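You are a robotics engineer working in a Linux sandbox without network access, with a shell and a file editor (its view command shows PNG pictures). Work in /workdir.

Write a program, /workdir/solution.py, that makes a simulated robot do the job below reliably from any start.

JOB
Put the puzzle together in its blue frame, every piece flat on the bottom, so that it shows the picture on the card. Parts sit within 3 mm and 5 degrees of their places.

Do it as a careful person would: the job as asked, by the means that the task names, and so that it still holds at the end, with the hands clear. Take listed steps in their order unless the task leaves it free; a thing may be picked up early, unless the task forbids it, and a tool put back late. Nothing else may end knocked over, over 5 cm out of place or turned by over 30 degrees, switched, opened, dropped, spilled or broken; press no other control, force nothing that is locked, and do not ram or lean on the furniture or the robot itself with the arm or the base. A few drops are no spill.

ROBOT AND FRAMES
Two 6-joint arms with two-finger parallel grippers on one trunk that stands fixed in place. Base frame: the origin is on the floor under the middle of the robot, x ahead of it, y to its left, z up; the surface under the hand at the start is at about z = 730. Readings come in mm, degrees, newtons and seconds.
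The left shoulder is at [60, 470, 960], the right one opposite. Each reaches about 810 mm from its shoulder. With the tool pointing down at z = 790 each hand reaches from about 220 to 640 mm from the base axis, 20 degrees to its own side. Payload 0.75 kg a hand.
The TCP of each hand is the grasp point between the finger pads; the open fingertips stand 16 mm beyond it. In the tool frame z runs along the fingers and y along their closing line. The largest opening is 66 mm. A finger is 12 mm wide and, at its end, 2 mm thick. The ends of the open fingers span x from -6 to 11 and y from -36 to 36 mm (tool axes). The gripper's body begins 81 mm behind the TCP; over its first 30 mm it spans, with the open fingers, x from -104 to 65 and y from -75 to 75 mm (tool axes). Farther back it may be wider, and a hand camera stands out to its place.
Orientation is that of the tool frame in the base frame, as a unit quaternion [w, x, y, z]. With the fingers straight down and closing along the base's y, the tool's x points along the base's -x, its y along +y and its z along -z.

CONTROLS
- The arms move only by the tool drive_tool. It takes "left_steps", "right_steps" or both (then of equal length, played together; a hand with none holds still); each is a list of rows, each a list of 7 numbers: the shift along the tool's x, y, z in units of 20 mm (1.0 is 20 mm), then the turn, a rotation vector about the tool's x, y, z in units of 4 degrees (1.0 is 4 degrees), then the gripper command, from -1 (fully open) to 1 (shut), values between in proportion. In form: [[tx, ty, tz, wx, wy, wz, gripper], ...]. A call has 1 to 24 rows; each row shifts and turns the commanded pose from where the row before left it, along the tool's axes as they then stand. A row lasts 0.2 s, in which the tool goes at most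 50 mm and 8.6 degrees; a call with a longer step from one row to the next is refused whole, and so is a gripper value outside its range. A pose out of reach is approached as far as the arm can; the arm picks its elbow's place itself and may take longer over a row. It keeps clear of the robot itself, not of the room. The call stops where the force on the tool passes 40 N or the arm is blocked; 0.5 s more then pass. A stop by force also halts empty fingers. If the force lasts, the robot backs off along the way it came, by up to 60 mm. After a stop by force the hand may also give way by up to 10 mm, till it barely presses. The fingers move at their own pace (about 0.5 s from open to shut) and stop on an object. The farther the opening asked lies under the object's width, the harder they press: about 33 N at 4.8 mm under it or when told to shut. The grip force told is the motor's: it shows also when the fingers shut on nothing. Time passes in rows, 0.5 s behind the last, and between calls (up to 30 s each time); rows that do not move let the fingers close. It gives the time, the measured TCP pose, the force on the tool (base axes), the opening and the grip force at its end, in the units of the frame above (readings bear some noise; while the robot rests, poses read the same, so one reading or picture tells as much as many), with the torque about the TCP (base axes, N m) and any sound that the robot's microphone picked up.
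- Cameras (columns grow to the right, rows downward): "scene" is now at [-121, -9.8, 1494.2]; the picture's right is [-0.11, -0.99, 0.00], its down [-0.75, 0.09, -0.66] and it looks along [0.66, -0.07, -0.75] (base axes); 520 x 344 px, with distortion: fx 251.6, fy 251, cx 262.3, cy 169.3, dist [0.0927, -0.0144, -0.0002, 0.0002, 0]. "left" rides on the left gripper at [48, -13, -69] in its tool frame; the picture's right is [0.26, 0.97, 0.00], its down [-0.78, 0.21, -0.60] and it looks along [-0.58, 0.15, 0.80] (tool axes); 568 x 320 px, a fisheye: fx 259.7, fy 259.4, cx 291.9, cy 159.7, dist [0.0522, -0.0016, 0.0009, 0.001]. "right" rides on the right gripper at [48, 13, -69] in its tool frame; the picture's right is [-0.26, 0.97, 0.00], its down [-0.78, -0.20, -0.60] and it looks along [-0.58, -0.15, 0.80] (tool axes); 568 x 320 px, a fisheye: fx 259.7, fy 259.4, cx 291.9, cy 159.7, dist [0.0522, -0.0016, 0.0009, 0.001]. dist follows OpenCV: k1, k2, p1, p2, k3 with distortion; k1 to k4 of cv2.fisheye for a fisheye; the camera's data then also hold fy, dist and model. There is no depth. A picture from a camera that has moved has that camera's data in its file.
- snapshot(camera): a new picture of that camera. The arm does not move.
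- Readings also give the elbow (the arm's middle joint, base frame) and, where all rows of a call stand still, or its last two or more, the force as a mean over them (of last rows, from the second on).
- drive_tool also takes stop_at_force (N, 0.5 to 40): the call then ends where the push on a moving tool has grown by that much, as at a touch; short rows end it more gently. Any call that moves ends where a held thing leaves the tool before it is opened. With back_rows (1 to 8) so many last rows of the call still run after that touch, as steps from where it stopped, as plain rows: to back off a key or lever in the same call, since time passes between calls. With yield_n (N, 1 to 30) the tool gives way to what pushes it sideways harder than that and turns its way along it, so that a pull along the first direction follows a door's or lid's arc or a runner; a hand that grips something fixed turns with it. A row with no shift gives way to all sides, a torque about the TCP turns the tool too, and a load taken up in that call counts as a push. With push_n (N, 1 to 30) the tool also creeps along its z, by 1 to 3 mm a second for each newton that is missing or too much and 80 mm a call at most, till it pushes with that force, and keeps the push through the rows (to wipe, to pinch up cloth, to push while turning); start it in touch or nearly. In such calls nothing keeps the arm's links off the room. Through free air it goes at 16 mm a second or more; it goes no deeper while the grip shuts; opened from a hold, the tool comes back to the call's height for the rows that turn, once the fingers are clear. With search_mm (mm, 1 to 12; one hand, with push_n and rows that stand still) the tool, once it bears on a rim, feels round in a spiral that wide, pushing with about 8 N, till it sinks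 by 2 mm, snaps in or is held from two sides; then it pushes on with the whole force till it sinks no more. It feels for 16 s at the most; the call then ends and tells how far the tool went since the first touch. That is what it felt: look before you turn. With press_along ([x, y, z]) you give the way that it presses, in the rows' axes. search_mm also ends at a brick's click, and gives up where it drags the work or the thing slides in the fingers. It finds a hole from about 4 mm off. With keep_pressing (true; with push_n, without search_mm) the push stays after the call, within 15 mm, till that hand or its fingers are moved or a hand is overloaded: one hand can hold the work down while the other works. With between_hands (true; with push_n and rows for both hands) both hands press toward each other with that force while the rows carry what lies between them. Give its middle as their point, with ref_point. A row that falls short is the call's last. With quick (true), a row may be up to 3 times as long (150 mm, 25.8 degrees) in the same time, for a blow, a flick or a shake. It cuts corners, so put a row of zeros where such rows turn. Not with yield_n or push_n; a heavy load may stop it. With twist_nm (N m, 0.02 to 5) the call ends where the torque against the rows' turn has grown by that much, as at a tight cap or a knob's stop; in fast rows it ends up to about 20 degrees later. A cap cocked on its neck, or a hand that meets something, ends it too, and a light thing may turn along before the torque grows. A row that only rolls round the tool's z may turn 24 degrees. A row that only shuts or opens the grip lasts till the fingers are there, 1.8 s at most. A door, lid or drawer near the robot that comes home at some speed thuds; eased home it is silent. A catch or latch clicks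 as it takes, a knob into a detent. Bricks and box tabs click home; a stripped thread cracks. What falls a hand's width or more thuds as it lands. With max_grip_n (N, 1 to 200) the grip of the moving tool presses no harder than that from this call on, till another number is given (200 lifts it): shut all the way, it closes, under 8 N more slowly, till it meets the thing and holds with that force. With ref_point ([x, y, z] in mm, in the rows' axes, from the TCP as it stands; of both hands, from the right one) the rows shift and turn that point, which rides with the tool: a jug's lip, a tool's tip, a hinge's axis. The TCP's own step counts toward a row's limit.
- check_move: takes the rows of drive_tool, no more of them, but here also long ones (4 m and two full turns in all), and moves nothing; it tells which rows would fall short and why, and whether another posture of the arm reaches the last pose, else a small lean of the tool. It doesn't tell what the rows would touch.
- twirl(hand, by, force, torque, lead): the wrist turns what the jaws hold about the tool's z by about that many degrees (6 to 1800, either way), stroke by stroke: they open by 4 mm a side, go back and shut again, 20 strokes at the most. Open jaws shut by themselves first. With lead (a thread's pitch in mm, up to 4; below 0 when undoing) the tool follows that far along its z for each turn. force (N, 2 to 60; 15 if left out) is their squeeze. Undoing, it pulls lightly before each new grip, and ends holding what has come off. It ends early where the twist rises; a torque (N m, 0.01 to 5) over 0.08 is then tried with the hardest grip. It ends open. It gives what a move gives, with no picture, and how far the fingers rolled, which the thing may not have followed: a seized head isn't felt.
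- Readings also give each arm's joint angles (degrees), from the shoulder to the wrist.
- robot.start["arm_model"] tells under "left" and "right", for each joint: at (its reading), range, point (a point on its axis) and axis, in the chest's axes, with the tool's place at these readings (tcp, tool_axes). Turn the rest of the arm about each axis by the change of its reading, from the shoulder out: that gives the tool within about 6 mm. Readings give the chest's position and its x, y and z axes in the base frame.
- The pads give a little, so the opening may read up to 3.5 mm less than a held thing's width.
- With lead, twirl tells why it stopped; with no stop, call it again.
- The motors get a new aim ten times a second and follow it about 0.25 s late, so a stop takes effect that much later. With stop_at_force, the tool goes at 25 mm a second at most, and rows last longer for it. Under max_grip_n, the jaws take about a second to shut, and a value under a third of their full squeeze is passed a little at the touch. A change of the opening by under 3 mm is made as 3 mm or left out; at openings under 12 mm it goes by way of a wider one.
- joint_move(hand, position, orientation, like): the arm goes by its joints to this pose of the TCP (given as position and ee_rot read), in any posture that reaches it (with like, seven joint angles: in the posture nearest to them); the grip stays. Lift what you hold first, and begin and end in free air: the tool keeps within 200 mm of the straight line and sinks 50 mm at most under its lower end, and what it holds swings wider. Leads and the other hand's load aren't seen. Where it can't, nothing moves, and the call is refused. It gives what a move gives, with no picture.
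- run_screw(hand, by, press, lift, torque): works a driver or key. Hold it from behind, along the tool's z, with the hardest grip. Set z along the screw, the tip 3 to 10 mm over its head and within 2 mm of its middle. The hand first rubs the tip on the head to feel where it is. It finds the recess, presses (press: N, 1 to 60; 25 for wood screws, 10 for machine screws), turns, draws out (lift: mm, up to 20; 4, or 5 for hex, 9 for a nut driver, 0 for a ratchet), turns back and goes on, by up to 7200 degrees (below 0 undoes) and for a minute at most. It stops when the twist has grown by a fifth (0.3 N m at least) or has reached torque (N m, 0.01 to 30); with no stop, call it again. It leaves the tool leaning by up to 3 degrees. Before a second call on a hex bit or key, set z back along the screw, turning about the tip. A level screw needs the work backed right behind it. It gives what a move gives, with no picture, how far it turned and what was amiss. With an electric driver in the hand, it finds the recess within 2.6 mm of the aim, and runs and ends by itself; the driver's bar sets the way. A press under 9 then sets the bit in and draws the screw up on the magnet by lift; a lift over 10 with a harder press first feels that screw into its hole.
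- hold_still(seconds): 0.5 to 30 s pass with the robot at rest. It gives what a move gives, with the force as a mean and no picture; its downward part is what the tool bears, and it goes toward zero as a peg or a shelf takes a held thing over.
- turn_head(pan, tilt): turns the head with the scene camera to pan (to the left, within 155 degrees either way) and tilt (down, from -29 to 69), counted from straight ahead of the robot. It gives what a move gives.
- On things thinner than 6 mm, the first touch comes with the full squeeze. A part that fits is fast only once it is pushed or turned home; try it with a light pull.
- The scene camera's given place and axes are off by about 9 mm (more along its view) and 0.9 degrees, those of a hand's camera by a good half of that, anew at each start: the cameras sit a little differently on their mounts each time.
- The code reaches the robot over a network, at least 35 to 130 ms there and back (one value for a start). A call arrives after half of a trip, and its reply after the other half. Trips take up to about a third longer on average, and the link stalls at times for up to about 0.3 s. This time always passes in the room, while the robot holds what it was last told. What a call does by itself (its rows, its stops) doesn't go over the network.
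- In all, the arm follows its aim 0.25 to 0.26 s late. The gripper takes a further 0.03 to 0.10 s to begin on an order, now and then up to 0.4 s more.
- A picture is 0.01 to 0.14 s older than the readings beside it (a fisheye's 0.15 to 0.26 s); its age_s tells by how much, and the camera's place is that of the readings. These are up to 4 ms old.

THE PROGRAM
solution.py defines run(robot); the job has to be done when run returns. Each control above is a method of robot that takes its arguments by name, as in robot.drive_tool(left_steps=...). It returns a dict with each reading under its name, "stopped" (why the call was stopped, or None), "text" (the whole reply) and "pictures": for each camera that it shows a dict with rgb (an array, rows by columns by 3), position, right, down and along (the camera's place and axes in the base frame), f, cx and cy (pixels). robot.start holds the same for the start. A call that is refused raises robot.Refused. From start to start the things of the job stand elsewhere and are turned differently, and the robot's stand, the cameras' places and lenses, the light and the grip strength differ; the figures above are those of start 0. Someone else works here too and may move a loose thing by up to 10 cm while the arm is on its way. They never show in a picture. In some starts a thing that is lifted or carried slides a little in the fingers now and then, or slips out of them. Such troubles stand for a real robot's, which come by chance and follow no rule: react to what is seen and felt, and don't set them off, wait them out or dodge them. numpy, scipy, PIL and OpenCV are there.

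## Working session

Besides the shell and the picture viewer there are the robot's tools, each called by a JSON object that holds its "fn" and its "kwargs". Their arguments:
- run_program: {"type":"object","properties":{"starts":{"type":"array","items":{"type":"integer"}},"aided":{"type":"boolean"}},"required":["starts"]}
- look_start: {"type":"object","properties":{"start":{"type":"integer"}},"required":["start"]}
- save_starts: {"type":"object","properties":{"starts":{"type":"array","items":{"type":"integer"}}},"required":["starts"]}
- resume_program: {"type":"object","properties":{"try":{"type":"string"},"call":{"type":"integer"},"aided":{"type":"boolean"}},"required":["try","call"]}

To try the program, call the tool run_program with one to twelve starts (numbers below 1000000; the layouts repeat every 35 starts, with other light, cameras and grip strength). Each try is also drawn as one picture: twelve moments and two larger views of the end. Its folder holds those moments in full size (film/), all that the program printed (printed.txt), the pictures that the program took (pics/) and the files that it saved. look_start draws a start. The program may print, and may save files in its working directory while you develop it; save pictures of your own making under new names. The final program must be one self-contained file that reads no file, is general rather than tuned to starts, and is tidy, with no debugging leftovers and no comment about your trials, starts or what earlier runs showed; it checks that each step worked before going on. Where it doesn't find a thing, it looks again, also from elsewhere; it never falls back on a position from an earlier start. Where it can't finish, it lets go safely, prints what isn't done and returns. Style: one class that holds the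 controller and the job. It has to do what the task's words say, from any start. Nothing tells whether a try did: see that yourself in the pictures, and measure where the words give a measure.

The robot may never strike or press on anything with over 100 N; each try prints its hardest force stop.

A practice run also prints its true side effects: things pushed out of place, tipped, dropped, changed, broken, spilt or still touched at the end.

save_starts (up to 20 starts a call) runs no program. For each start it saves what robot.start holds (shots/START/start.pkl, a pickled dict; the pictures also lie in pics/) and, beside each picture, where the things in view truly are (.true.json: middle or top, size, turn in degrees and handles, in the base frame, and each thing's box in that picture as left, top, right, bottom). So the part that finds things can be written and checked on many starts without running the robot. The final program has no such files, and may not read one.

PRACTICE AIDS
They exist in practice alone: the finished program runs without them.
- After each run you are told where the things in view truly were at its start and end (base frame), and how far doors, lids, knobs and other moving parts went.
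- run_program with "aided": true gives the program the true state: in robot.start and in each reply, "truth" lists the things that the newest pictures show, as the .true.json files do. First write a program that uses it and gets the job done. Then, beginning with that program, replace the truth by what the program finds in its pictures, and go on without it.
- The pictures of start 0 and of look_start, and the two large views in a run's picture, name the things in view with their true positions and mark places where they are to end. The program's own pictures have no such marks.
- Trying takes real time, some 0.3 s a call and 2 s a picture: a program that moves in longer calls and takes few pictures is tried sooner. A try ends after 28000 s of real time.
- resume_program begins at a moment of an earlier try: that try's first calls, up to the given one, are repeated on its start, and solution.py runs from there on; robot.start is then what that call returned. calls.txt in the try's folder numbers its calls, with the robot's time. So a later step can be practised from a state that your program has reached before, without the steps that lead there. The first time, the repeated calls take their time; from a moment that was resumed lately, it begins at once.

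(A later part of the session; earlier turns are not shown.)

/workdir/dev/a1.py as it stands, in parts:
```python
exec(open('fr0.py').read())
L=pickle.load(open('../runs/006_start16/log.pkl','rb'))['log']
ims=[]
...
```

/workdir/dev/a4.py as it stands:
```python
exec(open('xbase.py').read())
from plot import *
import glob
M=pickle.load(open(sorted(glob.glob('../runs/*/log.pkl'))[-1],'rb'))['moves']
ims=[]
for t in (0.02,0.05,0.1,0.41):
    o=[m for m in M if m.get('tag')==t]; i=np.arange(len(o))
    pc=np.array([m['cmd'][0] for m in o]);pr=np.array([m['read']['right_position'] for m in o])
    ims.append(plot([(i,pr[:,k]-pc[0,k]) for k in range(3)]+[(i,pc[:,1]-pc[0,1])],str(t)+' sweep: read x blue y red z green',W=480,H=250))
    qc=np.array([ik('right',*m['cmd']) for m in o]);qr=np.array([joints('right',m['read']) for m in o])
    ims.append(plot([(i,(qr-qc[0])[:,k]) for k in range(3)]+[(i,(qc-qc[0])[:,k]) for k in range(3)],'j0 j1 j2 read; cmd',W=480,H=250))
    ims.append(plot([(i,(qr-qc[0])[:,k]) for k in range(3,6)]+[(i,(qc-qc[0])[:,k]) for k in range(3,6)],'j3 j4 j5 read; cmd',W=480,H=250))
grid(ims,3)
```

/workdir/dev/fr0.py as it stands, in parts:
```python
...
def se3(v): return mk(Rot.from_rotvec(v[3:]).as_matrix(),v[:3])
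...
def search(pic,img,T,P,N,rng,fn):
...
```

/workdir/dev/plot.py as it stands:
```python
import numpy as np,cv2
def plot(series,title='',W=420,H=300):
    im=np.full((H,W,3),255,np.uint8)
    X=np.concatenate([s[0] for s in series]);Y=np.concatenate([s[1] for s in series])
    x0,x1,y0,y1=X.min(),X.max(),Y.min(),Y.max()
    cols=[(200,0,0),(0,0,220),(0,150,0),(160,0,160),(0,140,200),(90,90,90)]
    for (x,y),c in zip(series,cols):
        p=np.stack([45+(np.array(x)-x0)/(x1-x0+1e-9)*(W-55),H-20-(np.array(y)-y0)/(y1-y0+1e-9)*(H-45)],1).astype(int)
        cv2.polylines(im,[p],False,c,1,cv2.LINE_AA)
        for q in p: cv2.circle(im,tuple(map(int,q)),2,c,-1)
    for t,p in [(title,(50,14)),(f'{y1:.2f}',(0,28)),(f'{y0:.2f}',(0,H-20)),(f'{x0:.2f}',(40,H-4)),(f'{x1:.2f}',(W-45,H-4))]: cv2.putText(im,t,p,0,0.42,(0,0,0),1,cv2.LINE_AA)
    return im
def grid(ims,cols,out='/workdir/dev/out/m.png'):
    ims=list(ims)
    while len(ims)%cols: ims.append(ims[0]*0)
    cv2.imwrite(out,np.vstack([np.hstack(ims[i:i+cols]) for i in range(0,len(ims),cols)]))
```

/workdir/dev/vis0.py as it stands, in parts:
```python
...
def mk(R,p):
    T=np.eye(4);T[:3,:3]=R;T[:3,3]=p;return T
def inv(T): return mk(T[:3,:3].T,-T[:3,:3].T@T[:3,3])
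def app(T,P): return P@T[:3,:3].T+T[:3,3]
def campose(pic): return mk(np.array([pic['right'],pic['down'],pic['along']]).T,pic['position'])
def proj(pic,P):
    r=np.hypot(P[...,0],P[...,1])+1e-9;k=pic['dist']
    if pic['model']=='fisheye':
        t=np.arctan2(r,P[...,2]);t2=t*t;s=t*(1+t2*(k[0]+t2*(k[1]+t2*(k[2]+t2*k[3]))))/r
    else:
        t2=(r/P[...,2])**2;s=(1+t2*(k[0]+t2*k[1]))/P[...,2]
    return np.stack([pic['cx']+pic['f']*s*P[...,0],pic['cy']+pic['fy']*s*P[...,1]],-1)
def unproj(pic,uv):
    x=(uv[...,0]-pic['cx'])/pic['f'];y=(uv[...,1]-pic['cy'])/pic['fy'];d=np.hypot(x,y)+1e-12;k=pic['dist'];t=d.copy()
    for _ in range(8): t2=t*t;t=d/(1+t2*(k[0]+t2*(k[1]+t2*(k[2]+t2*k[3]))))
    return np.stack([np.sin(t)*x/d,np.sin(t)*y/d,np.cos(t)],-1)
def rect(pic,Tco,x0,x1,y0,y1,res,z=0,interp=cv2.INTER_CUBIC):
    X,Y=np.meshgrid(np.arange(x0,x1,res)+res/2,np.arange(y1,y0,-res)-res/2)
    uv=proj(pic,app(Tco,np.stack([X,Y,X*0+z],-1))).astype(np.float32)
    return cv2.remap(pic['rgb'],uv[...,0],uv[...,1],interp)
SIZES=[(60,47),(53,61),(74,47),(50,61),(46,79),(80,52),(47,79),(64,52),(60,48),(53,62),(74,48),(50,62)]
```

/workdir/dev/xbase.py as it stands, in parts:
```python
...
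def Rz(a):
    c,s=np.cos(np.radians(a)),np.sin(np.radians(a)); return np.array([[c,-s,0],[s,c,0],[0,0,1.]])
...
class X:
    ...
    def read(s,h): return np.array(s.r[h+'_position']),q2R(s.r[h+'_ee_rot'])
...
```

{"fn": "run_program", "kwargs": {"starts": [35]}}

```text
start 35: the program ran to its end; ended at 437 s after 198 calls; force stops 0; side effects: none; picture: runs/011_start35/film.png
truly, at the start (base frame, mm): puzzle piece middle [315.0, 137.0, 747.0], turned -67.0 degrees; puzzle piece middle [325.0, -30.0, 747.0], turned 104.0 degrees; puzzle piece middle [458.0, -497.0, 747.0], turned -56.0 degrees; puzzle piece middle [556.0, -18.0, 747.0], turned 111.0 degrees; puzzle piece middle [569.0, -600.0, 746.0], turned -85.0 degrees; puzzle piece middle [327.0, -506.0, 747.0], turned -90.0 degrees; puzzle piece middle [629.0, 134.0, 743.0], turned -177.0 degrees; puzzle piece middle [415.0, -635.0, 738.0], turned -105.0 degrees; puzzle piece middle [499.0, 127.0, 747.0], turned 86.0 degrees; puzzle piece middle [416.0, 52.0, 747.0], turned -14.0 degrees; puzzle piece middle [605.0, -378.0, 746.0], turned -10.0 degrees; puzzle piece middle [340.0, -426.0, 747.0], turned -103.0 degrees; puzzle frame middle [430.0, -225.0, 745.0], turned -90.0 degrees; cream project board middle [430.0, -225.0, 737.0], turned -90.0 degrees
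truly, at the end (base frame, mm): puzzle piece middle [315.0, 137.0, 747.0], turned -67.0 degrees; puzzle piece middle [325.0, -30.0, 747.0], turned 104.0 degrees; puzzle piece middle [458.0, -497.0, 747.0], turned -56.0 degrees; puzzle piece middle [556.0, -18.0, 747.0], turned 111.0 degrees; puzzle piece middle [569.0, -600.0, 746.0], turned -85.0 degrees; puzzle piece middle [327.0, -506.0, 747.0], turned -90.0 degrees; puzzle piece middle [629.0, 134.0, 743.0], turned -177.0 degrees; puzzle piece middle [415.0, -635.0, 738.0], turned -105.0 degrees; puzzle piece middle [499.0, 127.0, 747.0], turned 86.0 degrees; puzzle piece middle [416.0, 52.0, 747.0], turned -14.0 degrees; puzzle piece middle [605.0, -378.0, 746.0], turned -10.0 degrees; puzzle piece middle [340.0, -426.0, 747.0], turned -103.0 degrees; puzzle frame middle [430.0, -225.0, 745.0], turned -90.0 degrees; cream project board middle [430.0, -225.0, 737.0], turned -90.0 degrees; harbour picture card middle [755.0, -338.0, 841.0], turned -99.0 degrees
```

```bash
cd /workdir/dev; rm -f out/m.png; python3 a4.py
```

```text
(no output)
```

View /workdir/dev/out/m.png

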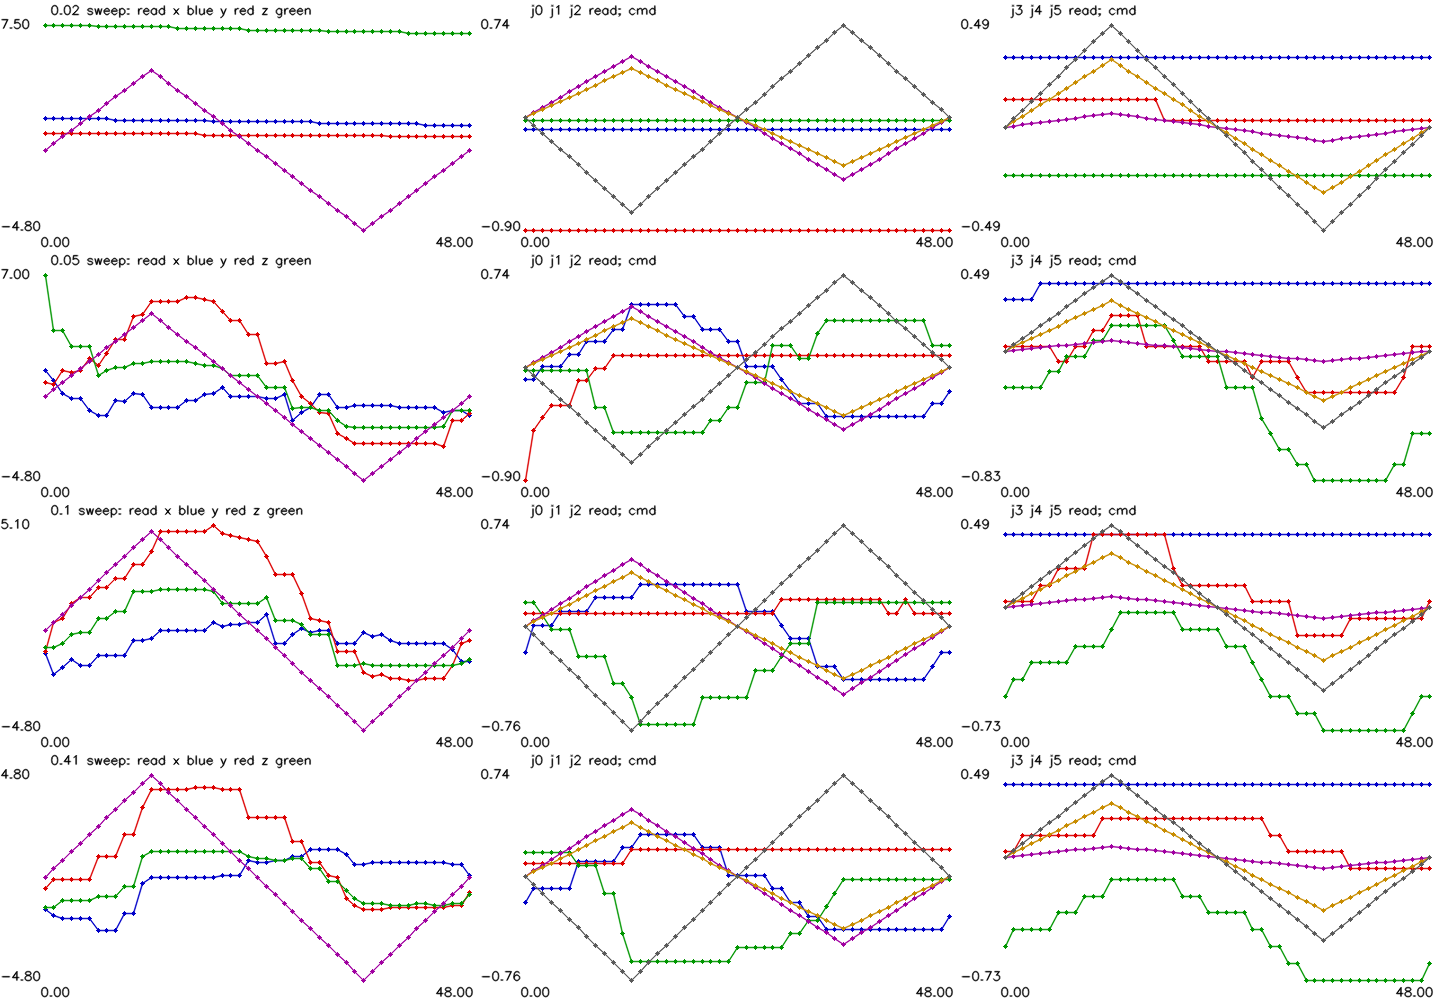

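```bash
cd /workdir/dev; cat > cut0.py <<'E'
exec(open('/workdir/dev/fr0.py').read())
import warnings; warnings.filterwarnings('ignore')
# parameters
def init():
    X=[-100,-53,1,49,100];Y=[-75,-27,26,75]
    V=[[-75+17.5,-75+30,-75+24],[-27+32.5,-27+31,-27+23.5],[26+28,26+27.5,26+29]]  # V[row][i]: y of knob on cut i+1
    H=[[-100+26,-53+35,1+29,49+23.5],[-100+18.5,-53+21.5,1+29,49+19]]
    return np.r_[X[1:4],Y[1:3],np.ravel(V),np.ravel(H),0.5,0.5,6.7,7.0,4.0,7.7,7.0,5.0]
def unpack(p):
    return dict(X=[-100,*p[:3],100],Y=[-75,*p[3:5],75],V=p[5:14].reshape(3,3),H=p[14:22].reshape(2,4),g=p[22],go=p[23],rk=p[24],dk=p[25],nk=p[26],rs=p[27],ds=p[28],ns=p[29])
def feats(m,i):
    r,c=divmod(i,4);X,Y=m['X'],m['Y'];out=[];h=(r+c)%2==0
    if c>0: out.append((np.array([X[c],m['V'][r][c-1]]),np.array([-1.,0]),h))
    if c<3: out.append((np.array([X[c+1],m['V'][r][c]]),np.array([1.,0]),h))
    if r>0: out.append((np.array([m['H'][r-1][c],Y[r]]),np.array([0,-1.]),not h))
    if r<2: out.append((np.array([m['H'][r][c],Y[r+1]]),np.array([0,1.]),not h))
    b=[X[c]+(m['g'] if c>0 else m['go']),X[c+1]-(m['g'] if c<3 else m['go']),Y[r]+(m['g'] if r>0 else m['go']),Y[r+1]-(m['g'] if r<2 else m['go'])]
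    return b,out
def sdf(m,i,P):
    b,fs=feats(m,i)
    d=np.max([b[0]-P[...,0],P[...,0]-b[1],b[2]-P[...,1],P[...,1]-b[3]],0)
    for c,n,knob in fs:
        if not knob: n=-n
        u=(P[...,:2]-c)@n;v=np.abs((P[...,:2]-c)@[n[1],-n[0]])
        r,dd,w=(m['rk'],m['dk'],m['nk']) if knob else (m['rs'],m['ds'],m['ns'])
        k=np.minimum(np.hypot(u-dd,v)-r,np.max([v-w,u-dd,-8-u],0))
        d=np.minimum(d,k) if knob else np.maximum(d,-k)
    return d
def bbox(m,i):
    b,fs=feats(m,i);b=list(b)
    for c,n,k in fs:
        if k:
            t=c+n*(m['dk']+m['rk']);b=[min(b[0],t[0]),max(b[1],t[0]),min(b[2],t[1]),max(b[3],t[1])]
    return b
def outline(m,i,step=0.8):
    b=bbox(m,i);res=0.1
    X,Y=np.meshgrid(np.arange(b[0]-2,b[1]+2,res),np.arange(b[2]-2,b[3]+2,res))
    c=max(cv2.findContours((sdf(m,i,np.stack([X,Y],-1))<0).astype(np.uint8),cv2.RETR_EXTERNAL,cv2.CHAIN_APPROX_NONE)[0],key=len)[::int(step/res),0]
    P=np.stack([X[c[:,1],c[:,0]],Y[c[:,1],c[:,0]],0*c[:,0]],1)
    g=lambda e:np.stack([sdf(m,i,P+[e,0,0])-sdf(m,i,P-[e,0,0]),sdf(m,i,P+[0,e,0])-sdf(m,i,P-[0,e,0]),P[:,2]],1)/(2*e)
    N=g(0.02);ok=np.linalg.norm(g(0.9)-N,axis=1)<0.06
    P=P-sdf(m,i,P)[:,None]*N
    return P[ok],N[ok]
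def back(pic,T,q):
    Ti=inv(T);d=unproj(pic,q)@Ti[:3,:3].T
    return Ti[:3,3]-d*(Ti[2,3]/d[:,2])[:,None]
def mag_fn(prof,d): return np.linalg.norm(d,axis=2)+1.0*np.abs(d[...,2]-d[...,0])
E
cat > b1.py <<'E'
exec(open('cut0.py').read())
m=unpack(init())
OL=[outline(m,i) for i in range(12)]
views=[]
for run in ['006_start16','007_start1','007_start28']:
    for e in pickle.load(open(f'../runs/{run}/log.pkl','rb'))['log']:
        if e['tag'][0]!='piece': continue
        t=e['tag'][2];i=SIZES.index(tuple(map(int,t['size'][:2])));b=bbox(m,i);ctr=np.array([(b[0]+b[1])/2,(b[2]+b[3])/2,0])
        pic=e['pic'];T=inv(campose(pic))@mk(Rz(t['yaw']),np.array(t['centre'])+[0,0,8])
        P,N=OL[i];Pc=P-ctr
        im=rect(pic,T,-65,65,-65,65,0.5).astype(np.float32)
        f=cv2.GaussianBlur((im[...,2]-im[...,0])/(im.sum(2)+60),(0,0),1.5);g=cv2.GaussianBlur((im[...,1]*2-im[...,0]-im[...,2])/(im.sum(2)+60),(0,0),1.5)
        G=[(np.gradient(a,axis=1),-np.gradient(a,axis=0)) for a in (f,g)]
        O=[np.minimum(sum(np.abs(gx*np.cos(a)+gy*np.sin(a))*w for (gx,gy),w in zip(G,(1,.6))),0.025) for a in np.arange(8)*np.pi/8]
        best=(0,)
        for sc in np.arange(0.9,1.16,0.025):
            for a in np.arange(-6,6.1,1.5):
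                Q=(Pc[::3]@Rz(a).T)*sc;o=np.round(np.arctan2(*(N[::3]@Rz(a).T)[:,1::-1].T)/np.pi*8).astype(int)%8
                u=np.round(130+Q[:,0]*2).astype(int);v=np.round(130-Q[:,1]*2).astype(int)
                S=sum(O[k][y-30:y+31,x-30:x+31] for k,x,y in zip(o,u,v))
                k=np.unravel_index(S.argmax(),S.shape)
                if S[k]>best[0]: best=(S[k],sc,a,(k[1]-30)/2,-(k[0]-30)/2)
        T=T@mk(Rz(best[2]),[best[3],best[4],0]);T[:3,3]/=best[1];T=T@mk(np.eye(3),-ctr)
        img=pic['rgb'].astype(np.float32)
        for rng in (4,3,2,1.5):
            q,n,st,ci,co=search(pic,img,T,P,N,rng,mag_fn);ok=(st>8)&(np.nan_to_num(ci).max(1)>70)
            fn=lambda v:((proj(pic,app(T@mk(np.eye(3),ctr)@se3(v),Pc[ok]))-q[ok])*n[ok]).sum(1)
            v=least_squares(fn,np.zeros(6),loss='cauchy',f_scale=max(.4,rng/4),x_scale=[1,1,1,.01,.01,.01]).x
            r=fn(v);T=T@mk(np.eye(3),ctr)@se3(v)@mk(np.eye(3),-ctr)
        views.append(dict(i=i,pic=pic,T=T,q=np.mean(abs(r)<0.7)*ok.mean(),run=run,hand=e['hand'],ctr=ctr))
pickle.dump(views,open('views.pkl','wb'))
for i in range(12): print(i,np.array([v['q'] for v in views if v['i']==i]))
E
python3 b1.py
```

```text
0 [0.72 0.72 0.69 0.66 0.7  0.65 0.72 0.68 0.59 0.56 0.38 0.54]
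1 [0.52 0.38 0.24 0.52]
2 [0.63 0.64 0.64 0.59 0.57 0.48 0.63 0.65 0.64 0.63 0.64 0.62 0.59 0.55 0.53]
3 [0.78 0.76 0.68 0.71 0.75 0.71 0.59 0.78 0.77 0.51 0.55 0.54 0.63 0.54 0.47]
4 [0.67 0.68 0.64 0.7  0.66 0.49 0.57 0.57 0.47 0.45 0.6  0.54 0.62 0.61 0.56]
5 [0.55 0.58 0.62 0.6  0.55 0.6  0.61 0.61 0.62 0.65 0.57 0.61 0.63 0.61 0.57]
6 [0.63 0.56 0.57 0.54 0.53 0.57 0.6  0.58 0.59 0.57 0.62 0.62 0.57 0.57 0.59]
7 [0.48 0.71 0.71 0.66 0.61 0.55 0.65 0.66 0.69 0.62 0.71 0.72 0.71 0.7  0.7 ]
8 [0.74 0.77 0.76 0.74 0.73 0.74 0.73 0.66 0.74 0.75 0.74 0.69]
9 [0.72 0.72 0.71 0.61 0.68 0.49 0.45 0.45 0.69 0.71 0.73 0.7  0.7 ]
10 [0.72 0.71 0.73 0.7  0.71 0.71 0.72 0.69 0.7  0.65 0.66 0.7 ]
11 [0.78 0.76 0.75 0.71 0.7  0.78 0.78 0.76 0.75 0.75 0.78 0.77 0.76 0.74 0.75]
```

```bash
cd /workdir/dev; cat > b2.py <<'E'
exec(open('cut0.py').read())
from scipy.sparse import lil_matrix
views=pickle.load(open('views.pkl','rb'))
p=init()
SH0=None
for it,rng in enumerate((5,4,3,2,1.5,1.5)):
    m=unpack(p);OL=[outline(m,i) for i in range(12)]
    for v in views:
        P,N=OL[v['i']];img=v['pic']['rgb'].astype(np.float32)
        q,n,st,ci,co=search(v['pic'],img,v['T'],P,N,rng,mag_fn)
        ci=np.nan_to_num(ci);co=np.nan_to_num(co)
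        cb=lambda c:(c[:,2]-c[:,0])/(c.sum(1)+30);cg=lambda c:(2*c[:,1]-c[:,2]-c[:,0])/(c.sum(1)+30)
        ok=(st>8)&(ci.max(1)>70)&(co.max(1)>0)&(np.hypot(cb(ci)-cb(co),cg(ci)-cg(co))>0.08)
        v['qq']=q[ok];v['ray']=unproj(v['pic'],q[ok]);v['P']=P[ok];v['N']=N[ok]
        v['lum']=(ci.mean(1)-co.mean(1))[ok]
    def res(v,m,T):
        Ti=inv(T);d=v['ray']@Ti[:3,:3].T;X=Ti[:3,3]-d*(Ti[2,3]/d[:,2])[:,None]
        return sdf(m,v['i'],X)*120/np.linalg.norm(T[:3,3]+T[:3,:3]@v['ctr'])
    stp=lambda v,d:v['T']@mk(np.eye(3),v['ctr'])@se3(d)@mk(np.eye(3),-v['ctr'])
    for gn in range(4):
        m=unpack(p);ms=[unpack(p+0.01*np.eye(len(p))[k]) for k in range(len(p))]
        H=np.zeros((len(p),)*2);g=np.zeros(len(p));keep=[]
        for v in views:
            r=res(v,m,v['T']);w=1/(1+(r/max(0.15,rng/8))**2)
            e=np.array([.01,.01,.01,1e-4,1e-4,1e-4])
            A=np.stack([(res(v,m,stp(v,np.eye(6)[k]*e[k]))-r)/e[k] for k in range(6)],1)
            B=np.stack([(res(v,mm,v['T'])-r)/0.01 for mm in ms],1)
            AA=np.linalg.inv(A.T@(A*w[:,None]));AB=A.T@(B*w[:,None]);Ar=A.T@(r*w)
            if v['q']>0.4: H+=B.T@(B*w[:,None])-AB.T@AA@AB;g+=B.T@(r*w)-AB.T@AA@Ar
            keep.append((AA,AB,Ar));v['r']=r
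        H[23,23]+=1e6;g[23]+=1e6*(p[23]-p[22]);H[23,22]-=1e6;H[22,23]-=1e6;H[22,22]+=1e6;g[22]-=1e6*(p[23]-p[22])
        dp=-np.linalg.solve(H+np.eye(len(p))*0.1,g);p=p+dp
        for v,(AA,AB,Ar) in zip(views,keep): v['T']=stp(v,-AA@(Ar+AB@dp))
    print(it,np.median(np.abs(np.concatenate([v['r'] for v in views]))).round(3),p[:5],p[22:])
print(unpack(p))
m=unpack(p)
for i in range(12): b=bbox(m,i);print(i,round(b[1]-b[0],2),round(b[3]-b[2],2),SIZES[i],np.array([np.median(abs(v['r'])) for v in views if v['i']==i]))
r=np.concatenate([v['r'] for v in views]);lum=np.concatenate([v['lum'] for v in views])
print([ (a,np.median(r[(lum>a)&(lum<a+40)]).round(3)) for a in range(-160,160,40)])
pickle.dump((p,views),open('views2.pkl','wb'))
ims=[]
for i in (0,5,10,1):
    im=np.full((420,420,3),255,np.uint8);c=np.mean([v['ctr'] for v in views if v['i']==i],0)
    for v in views:
        if v['i']==i:
            for X in back(v['pic'],v['T'],v['qq'])-c: 
                if abs(X[:2]).max()<41: im[int(210-X[1]*5),int(210+X[0]*5)]=0
    for X in outline(m,i)[0]-c: im[int(210-X[1]*5),int(210+X[0]*5)]=(0,0,255)
    ims.append(im)
cv2.imwrite('out/m.png',np.hstack(ims))
E
rm out/m.png; time python3 b2.py
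```

```text
0 0.057 [-52.86   0.93  49.04 -26.9   25.95] [1.58 1.58 5.89 5.36 4.22 6.57 7.8  4.85]
1 0.052 [-52.78   0.89  49.06 -26.85  25.93] [2.17 2.17 5.74 4.6  4.12 6.4  8.24 4.8 ]
2 0.051 [-52.65   0.85  49.11 -26.76  25.88] [3.26 3.26 5.47 3.19 3.92 6.1  9.04 4.52]
3 0.049 [-52.59   0.84  49.13 -26.73  25.86] [3.68 3.68 5.38 2.65 3.85 5.98 9.35 4.43]
4 0.048 [-52.59   0.85  49.13 -26.73  25.86] [3.69 3.69 5.38 2.63 3.84 5.97 9.35 4.46]
5 0.047 [-52.5    0.82  49.17 -26.67  25.83] [4.45 4.45 5.19 1.65 3.71 5.76 9.91 4.33]
{'X': [-100, np.float64(-52.49791901284602), np.float64(0.8196440567814411), np.float64(49.165505561214914), 100], 'Y': [-75, np.float64(-26.668528492101743), np.float64(25.833070094259238), 75], 'V': array([[-55.  , -46.64, -50.84],
       [  3.74,   3.75,  -2.49],
       [ 52.54,  52.49,  54.6 ]]), 'H': array([[-74.17, -21.69,  29.19,  72.52],
       [-80.43, -30.  ,  29.14,  70.45]]), 'g': np.float64(4.450765352117416), 'go': np.float64(4.450770285105527), 'rk': np.float64(5.18719148259183), 'dk': np.float64(1.6507788541114072), 'nk': np.float64(3.705906423076231), 'rs': np.float64(5.7623609866097105), 'ds': np.float64(9.909469206310373), 'ns': np.float64(4.327526897248282)}
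0 49.89 39.43 (60, 47) [0.03 0.03 0.04 0.04 0.05 0.05 0.06 0.05 0.04 0.03 0.03 0.07]
1 44.42 50.72 (53, 61) [0.11 0.06 0.04 0.07]
2 62.02 39.43 (74, 47) [0.05 0.06 0.05 0.06 0.05 0.05 0.04 0.05 0.05 0.05 0.08 0.07 0.05 0.07 0.08]
3 41.93 50.72 (50, 61) [0.06 0.05 0.04 0.03 0.05 0.05 0.06 0.03 0.04 0.06 0.05 0.06 0.05 0.1  0.04]
4 38.6 66.18 (46, 79) [0.04 0.05 0.04 0.03 0.05 0.03 0.04 0.04 0.03 0.03 0.05 0.04 0.05 0.06 0.06]
5 66.99 43.6 (80, 52) [0.04 0.05 0.06 0.08 0.05 0.06 0.06 0.06 0.05 0.06 0.06 0.05 0.05 0.05 0.07]
6 39.44 66.18 (47, 79) [0.06 0.07 0.06 0.06 0.04 0.05 0.06 0.05 0.06 0.05 0.07 0.05 0.06 0.06 0.06]
7 53.22 43.6 (64, 52) [0.03 0.04 0.05 0.05 0.04 0.04 0.07 0.05 0.05 0.03 0.06 0.05 0.06 0.07 0.08]
8 49.89 40.27 (60, 48) [0.03 0.05 0.03 0.03 0.04 0.04 0.04 0.04 0.04 0.05 0.04 0.04]
9 44.42 51.55 (53, 62) [0.04 0.05 0.04 0.04 0.04 0.06 0.04 0.05 0.06 0.05 0.05 0.05 0.05]
10 62.02 40.27 (74, 48) [0.03 0.03 0.04 0.05 0.05 0.04 0.03 0.05 0.05 0.05 0.05 0.06]
11 41.93 51.55 (50, 62) [0.04 0.03 0.04 0.03 0.04 0.04 0.03 0.04 0.03 0.03 0.04 0.04 0.04 0.04 0.05]
[(-160, np.float64(-0.013)), (-120, np.float64(-0.025)), (-80, np.float64(-0.024)), (-40, np.float64(-0.02)), (0, np.float64(-0.002)), (40, np.float64(0.009)), (80, np.float64(0.022)), (120, np.float64(0.03))]
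real	0m15.495s
user	0m15.134s
sys	0m0.559s
```

View /workdir/dev/out/m.png

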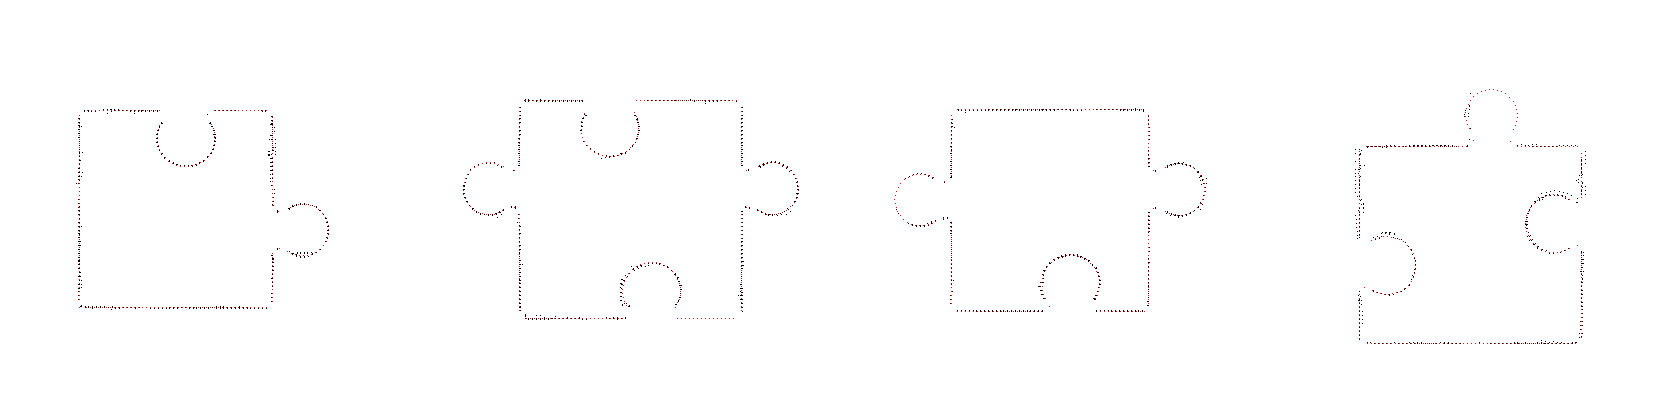

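```bash
cd /workdir/dev; python3 - <<'E'
s=open('b2.py').read()
s=s.replace("        dp=-np","        c=np.zeros(len(p));c[25]=1;c[28]=-1;H+=1e7*np.outer(c,c);g+=1e7*c*(c@p)\n        dp=-np")
s=s.replace(",np.array([np.median(abs(v['r'])) for v in views if v['i']==i]))",")")
open('b2.py','w').write(s)
E
python3 b2.py | tail -16; cat > b3.py <<'E'
exec(open('cut0.py').read())
p,views=pickle.load(open('views2.pkl','rb'));m=unpack(p)
res=0.2
X,Y=np.meshgrid(np.arange(-100,100,res)+res/2,np.arange(75,-75,-res)-res/2);G=np.stack([X,Y,0*X],-1)
full=np.zeros(X.shape+(3,),np.float32);lab=np.full(X.shape,-1);stacks={}
for i in range(12):
    d=sdf(m,i,G);mask=d<0;inner=d<-1;S=[]
    for v in views:
        if v['i']!=i or np.median(abs(v['r']))>0.085: continue
        im=rect(v['pic'],v['T'],-100,100,-75,75,res,interp=cv2.INTER_LANCZOS4).astype(np.float32)[mask]
        bg=v['pic']['rgb'].reshape(-1,3).astype(np.float32);l=bg.sum(1);bg=bg[(l>np.percentile(l,70))&(bg.max(1)<250)]
        wb=np.median(bg/bg.mean(1)[:,None],0)/np.array([1.07,1.02,0.91])
        S.append(im/wb)
    S=np.array(S);med=np.percentile(S,65,axis=0)
    for it in range(3):
        out=[];W=[]
        for s in S:
            a=np.zeros_like(full);b=np.zeros_like(full);a[mask]=s;b[mask]=med;a[~inner]=0;b[~inner]=0
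            k=lambda x,sg:cv2.resize(cv2.GaussianBlur(cv2.resize(x,None,fx=.2,fy=.2,interpolation=cv2.INTER_AREA),(0,0),sg),(1000,750))
            g=(k(b,4)+1e-3)/(k(a,4)+1e-3);out.append(s*g[mask])
        med=np.median(out,0)
    full[mask]=med;lab[mask]=i
pickle.dump((full,lab),open('tex.pkl','wb'))
cv2.imwrite('out/m.png',cv2.resize(np.clip(full[:,:,::-1],0,255),None,fx=1.6,fy=1.6))
E
rm out/m.png; time python3 b3.py
```

```text
       [  4.47,   4.49,  -2.97],
       [ 53.04,  52.98,  55.51]]), 'H': array([[-74.01, -21.02,  30.02,  72.02],
       [-81.49, -30.99,  29.96,  69.56]]), 'g': np.float64(0.38471863247874694), 'go': np.float64(0.38472368065311424), 'rk': np.float64(6.212816880887255), 'dk': np.float64(6.9275053196431395), 'nk': np.float64(4.443250346782582), 'rs': np.float64(6.900284442080925), 'ds': np.float64(6.92750531999195), 'ns': np.float64(3.896075019870438)}
0 59.76 47.23 (60, 47)
1 53.21 60.76 (53, 61)
2 74.3 47.23 (74, 47)
3 50.23 60.76 (50, 61)
4 46.24 79.28 (46, 79)
5 80.26 52.23 (80, 52)
6 47.25 79.28 (47, 79)
7 63.75 52.23 (64, 52)
8 59.76 48.23 (60, 48)
9 53.21 61.76 (53, 62)
10 74.3 48.23 (74, 48)
11 50.23 61.76 (50, 62)
[(-160, np.float64(-0.014)), (-120, np.float64(-0.027)), (-80, np.float64(-0.025)), (-40, np.float64(-0.02)), (0, np.float64(-0.002)), (40, np.float64(0.009)), (80, np.float64(0.024)), (120, np.float64(0.031))][ WARN:0@23.062] global loadsave.cpp:1063 imwrite_ Unsupported depth image for selected encoder is fallbacked to CV_8U.

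real	0m23.237s
user	0m25.014s
sys	0m0.919s
```

View /workdir/dev/out/m.png

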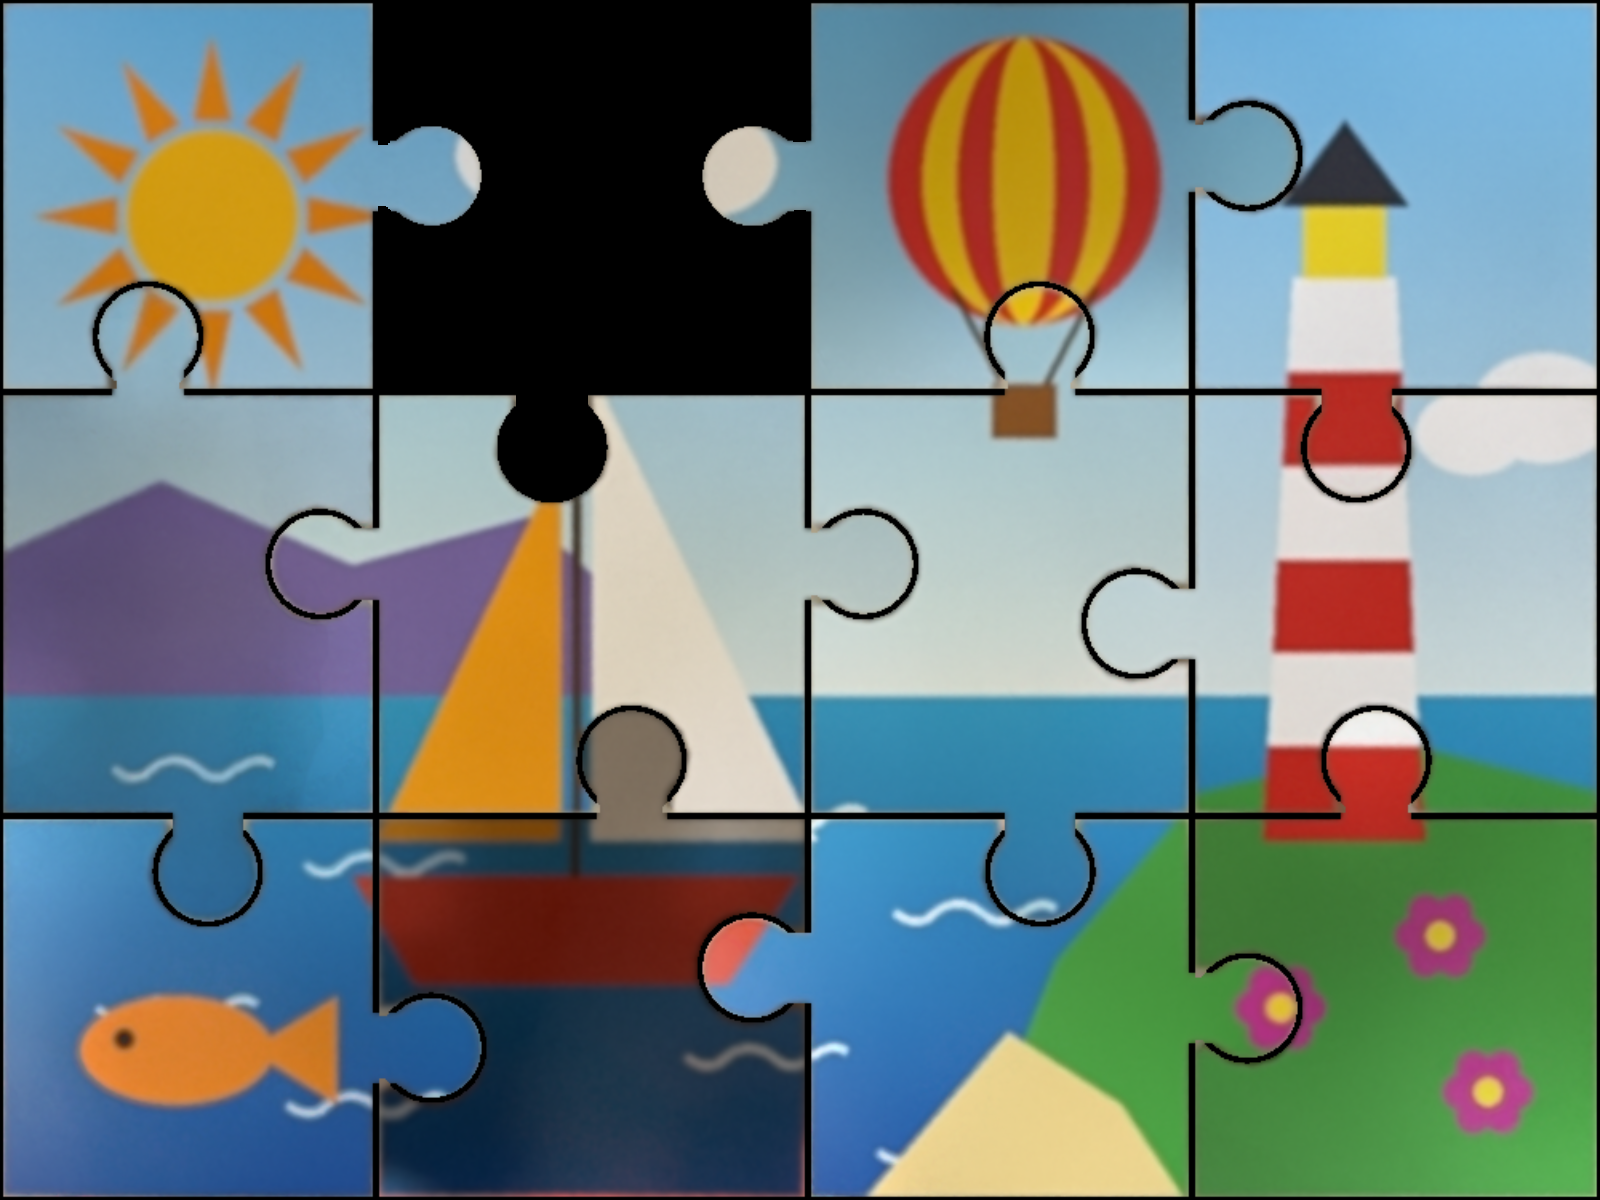

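```bash
cd /workdir/dev; python3 - <<'E'
s=open('cut0.py').read()
s=s.replace("    return np.r_[X[1:4],Y[1:3],np.ravel(V),np.ravel(H),0.5,0.5,6.7,7.0,4.0,7.7,7.0,5.0]","    V=[[-56,-46,-51],[4.5,4.5,-3],[53,53,55.5]];H=[[-74,-21,30,72],[-81.5,-31,30,69.5]]\n    return np.r_[X[1:4],Y[1:3],np.ravel(V),np.ravel(H),0.4,0.4,6.2,7.0,4.45,7.0,7.0,5.25]")
open('cut0.py','w').write(s)
s=open('b2.py').read()
s=s.replace("(5,4,3,2,1.5,1.5)","(2,1.5,1.5)").replace("        dp=-np","        H[29,29]+=1e3;g[29]+=1e3*(p[29]-5.25)\n        dp=-np").replace("SIZES[i])","SIZES[i],np.percentile([np.median(abs(v['r'])) for v in views if v['i']==i],[10,50,90]))").replace("print(unpack(p))","print(p)").replace("(0,5,10,1)","(9,1)")
open('b2.py','w').write(s)
E
python3 b1.py >/dev/null; python3 b2.py | tail -15; python3 b3.py 2>/dev/null; python3 -c "
import cv2; im=cv2.imread('out/m.png'); cv2.imwrite('out/m.png',im[0:520,360:860])"
```

```text
[-52.99   0.98  49.   -27.    26.   -56.   -46.01 -51.01   4.47   4.49  -2.98  53.04  52.98  55.51 -74.01 -21.04  30.02  72.03 -81.49 -30.99  29.96  69.56   0.39   0.39   6.21   6.92   4.44   6.9
   6.92   5.24]
0 59.76 47.22 (60, 47) [0.03 0.04 0.06]
1 53.2 60.74 (53, 61) [0.05 0.06 0.07]
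2 74.29 47.22 (74, 47) [0.05 0.05 0.08]
3 50.22 60.74 (50, 61) [0.03 0.05 0.06]
4 46.23 79.27 (46, 79) [0.03 0.04 0.06]
5 80.25 52.23 (80, 52) [0.05 0.06 0.07]
6 47.24 79.27 (47, 79) [0.05 0.06 0.07]
7 63.75 52.23 (64, 52) [0.04 0.05 0.07]
8 59.76 48.23 (60, 48) [0.03 0.04 0.05]
9 53.2 61.75 (53, 62) [0.04 0.05 0.06]
10 74.29 48.23 (74, 48) [0.03 0.05 0.06]
11 50.22 61.75 (50, 62) [0.03 0.04 0.04]
[(-160, np.float64(-0.012)), (-120, np.float64(-0.026)), (-80, np.float64(-0.025)), (-40, np.float64(-0.02)), (0, np.float64(-0.001)), (40, np.float64(0.011)), (80, np.float64(0.023)), (120, np.float64(0.032))]
```

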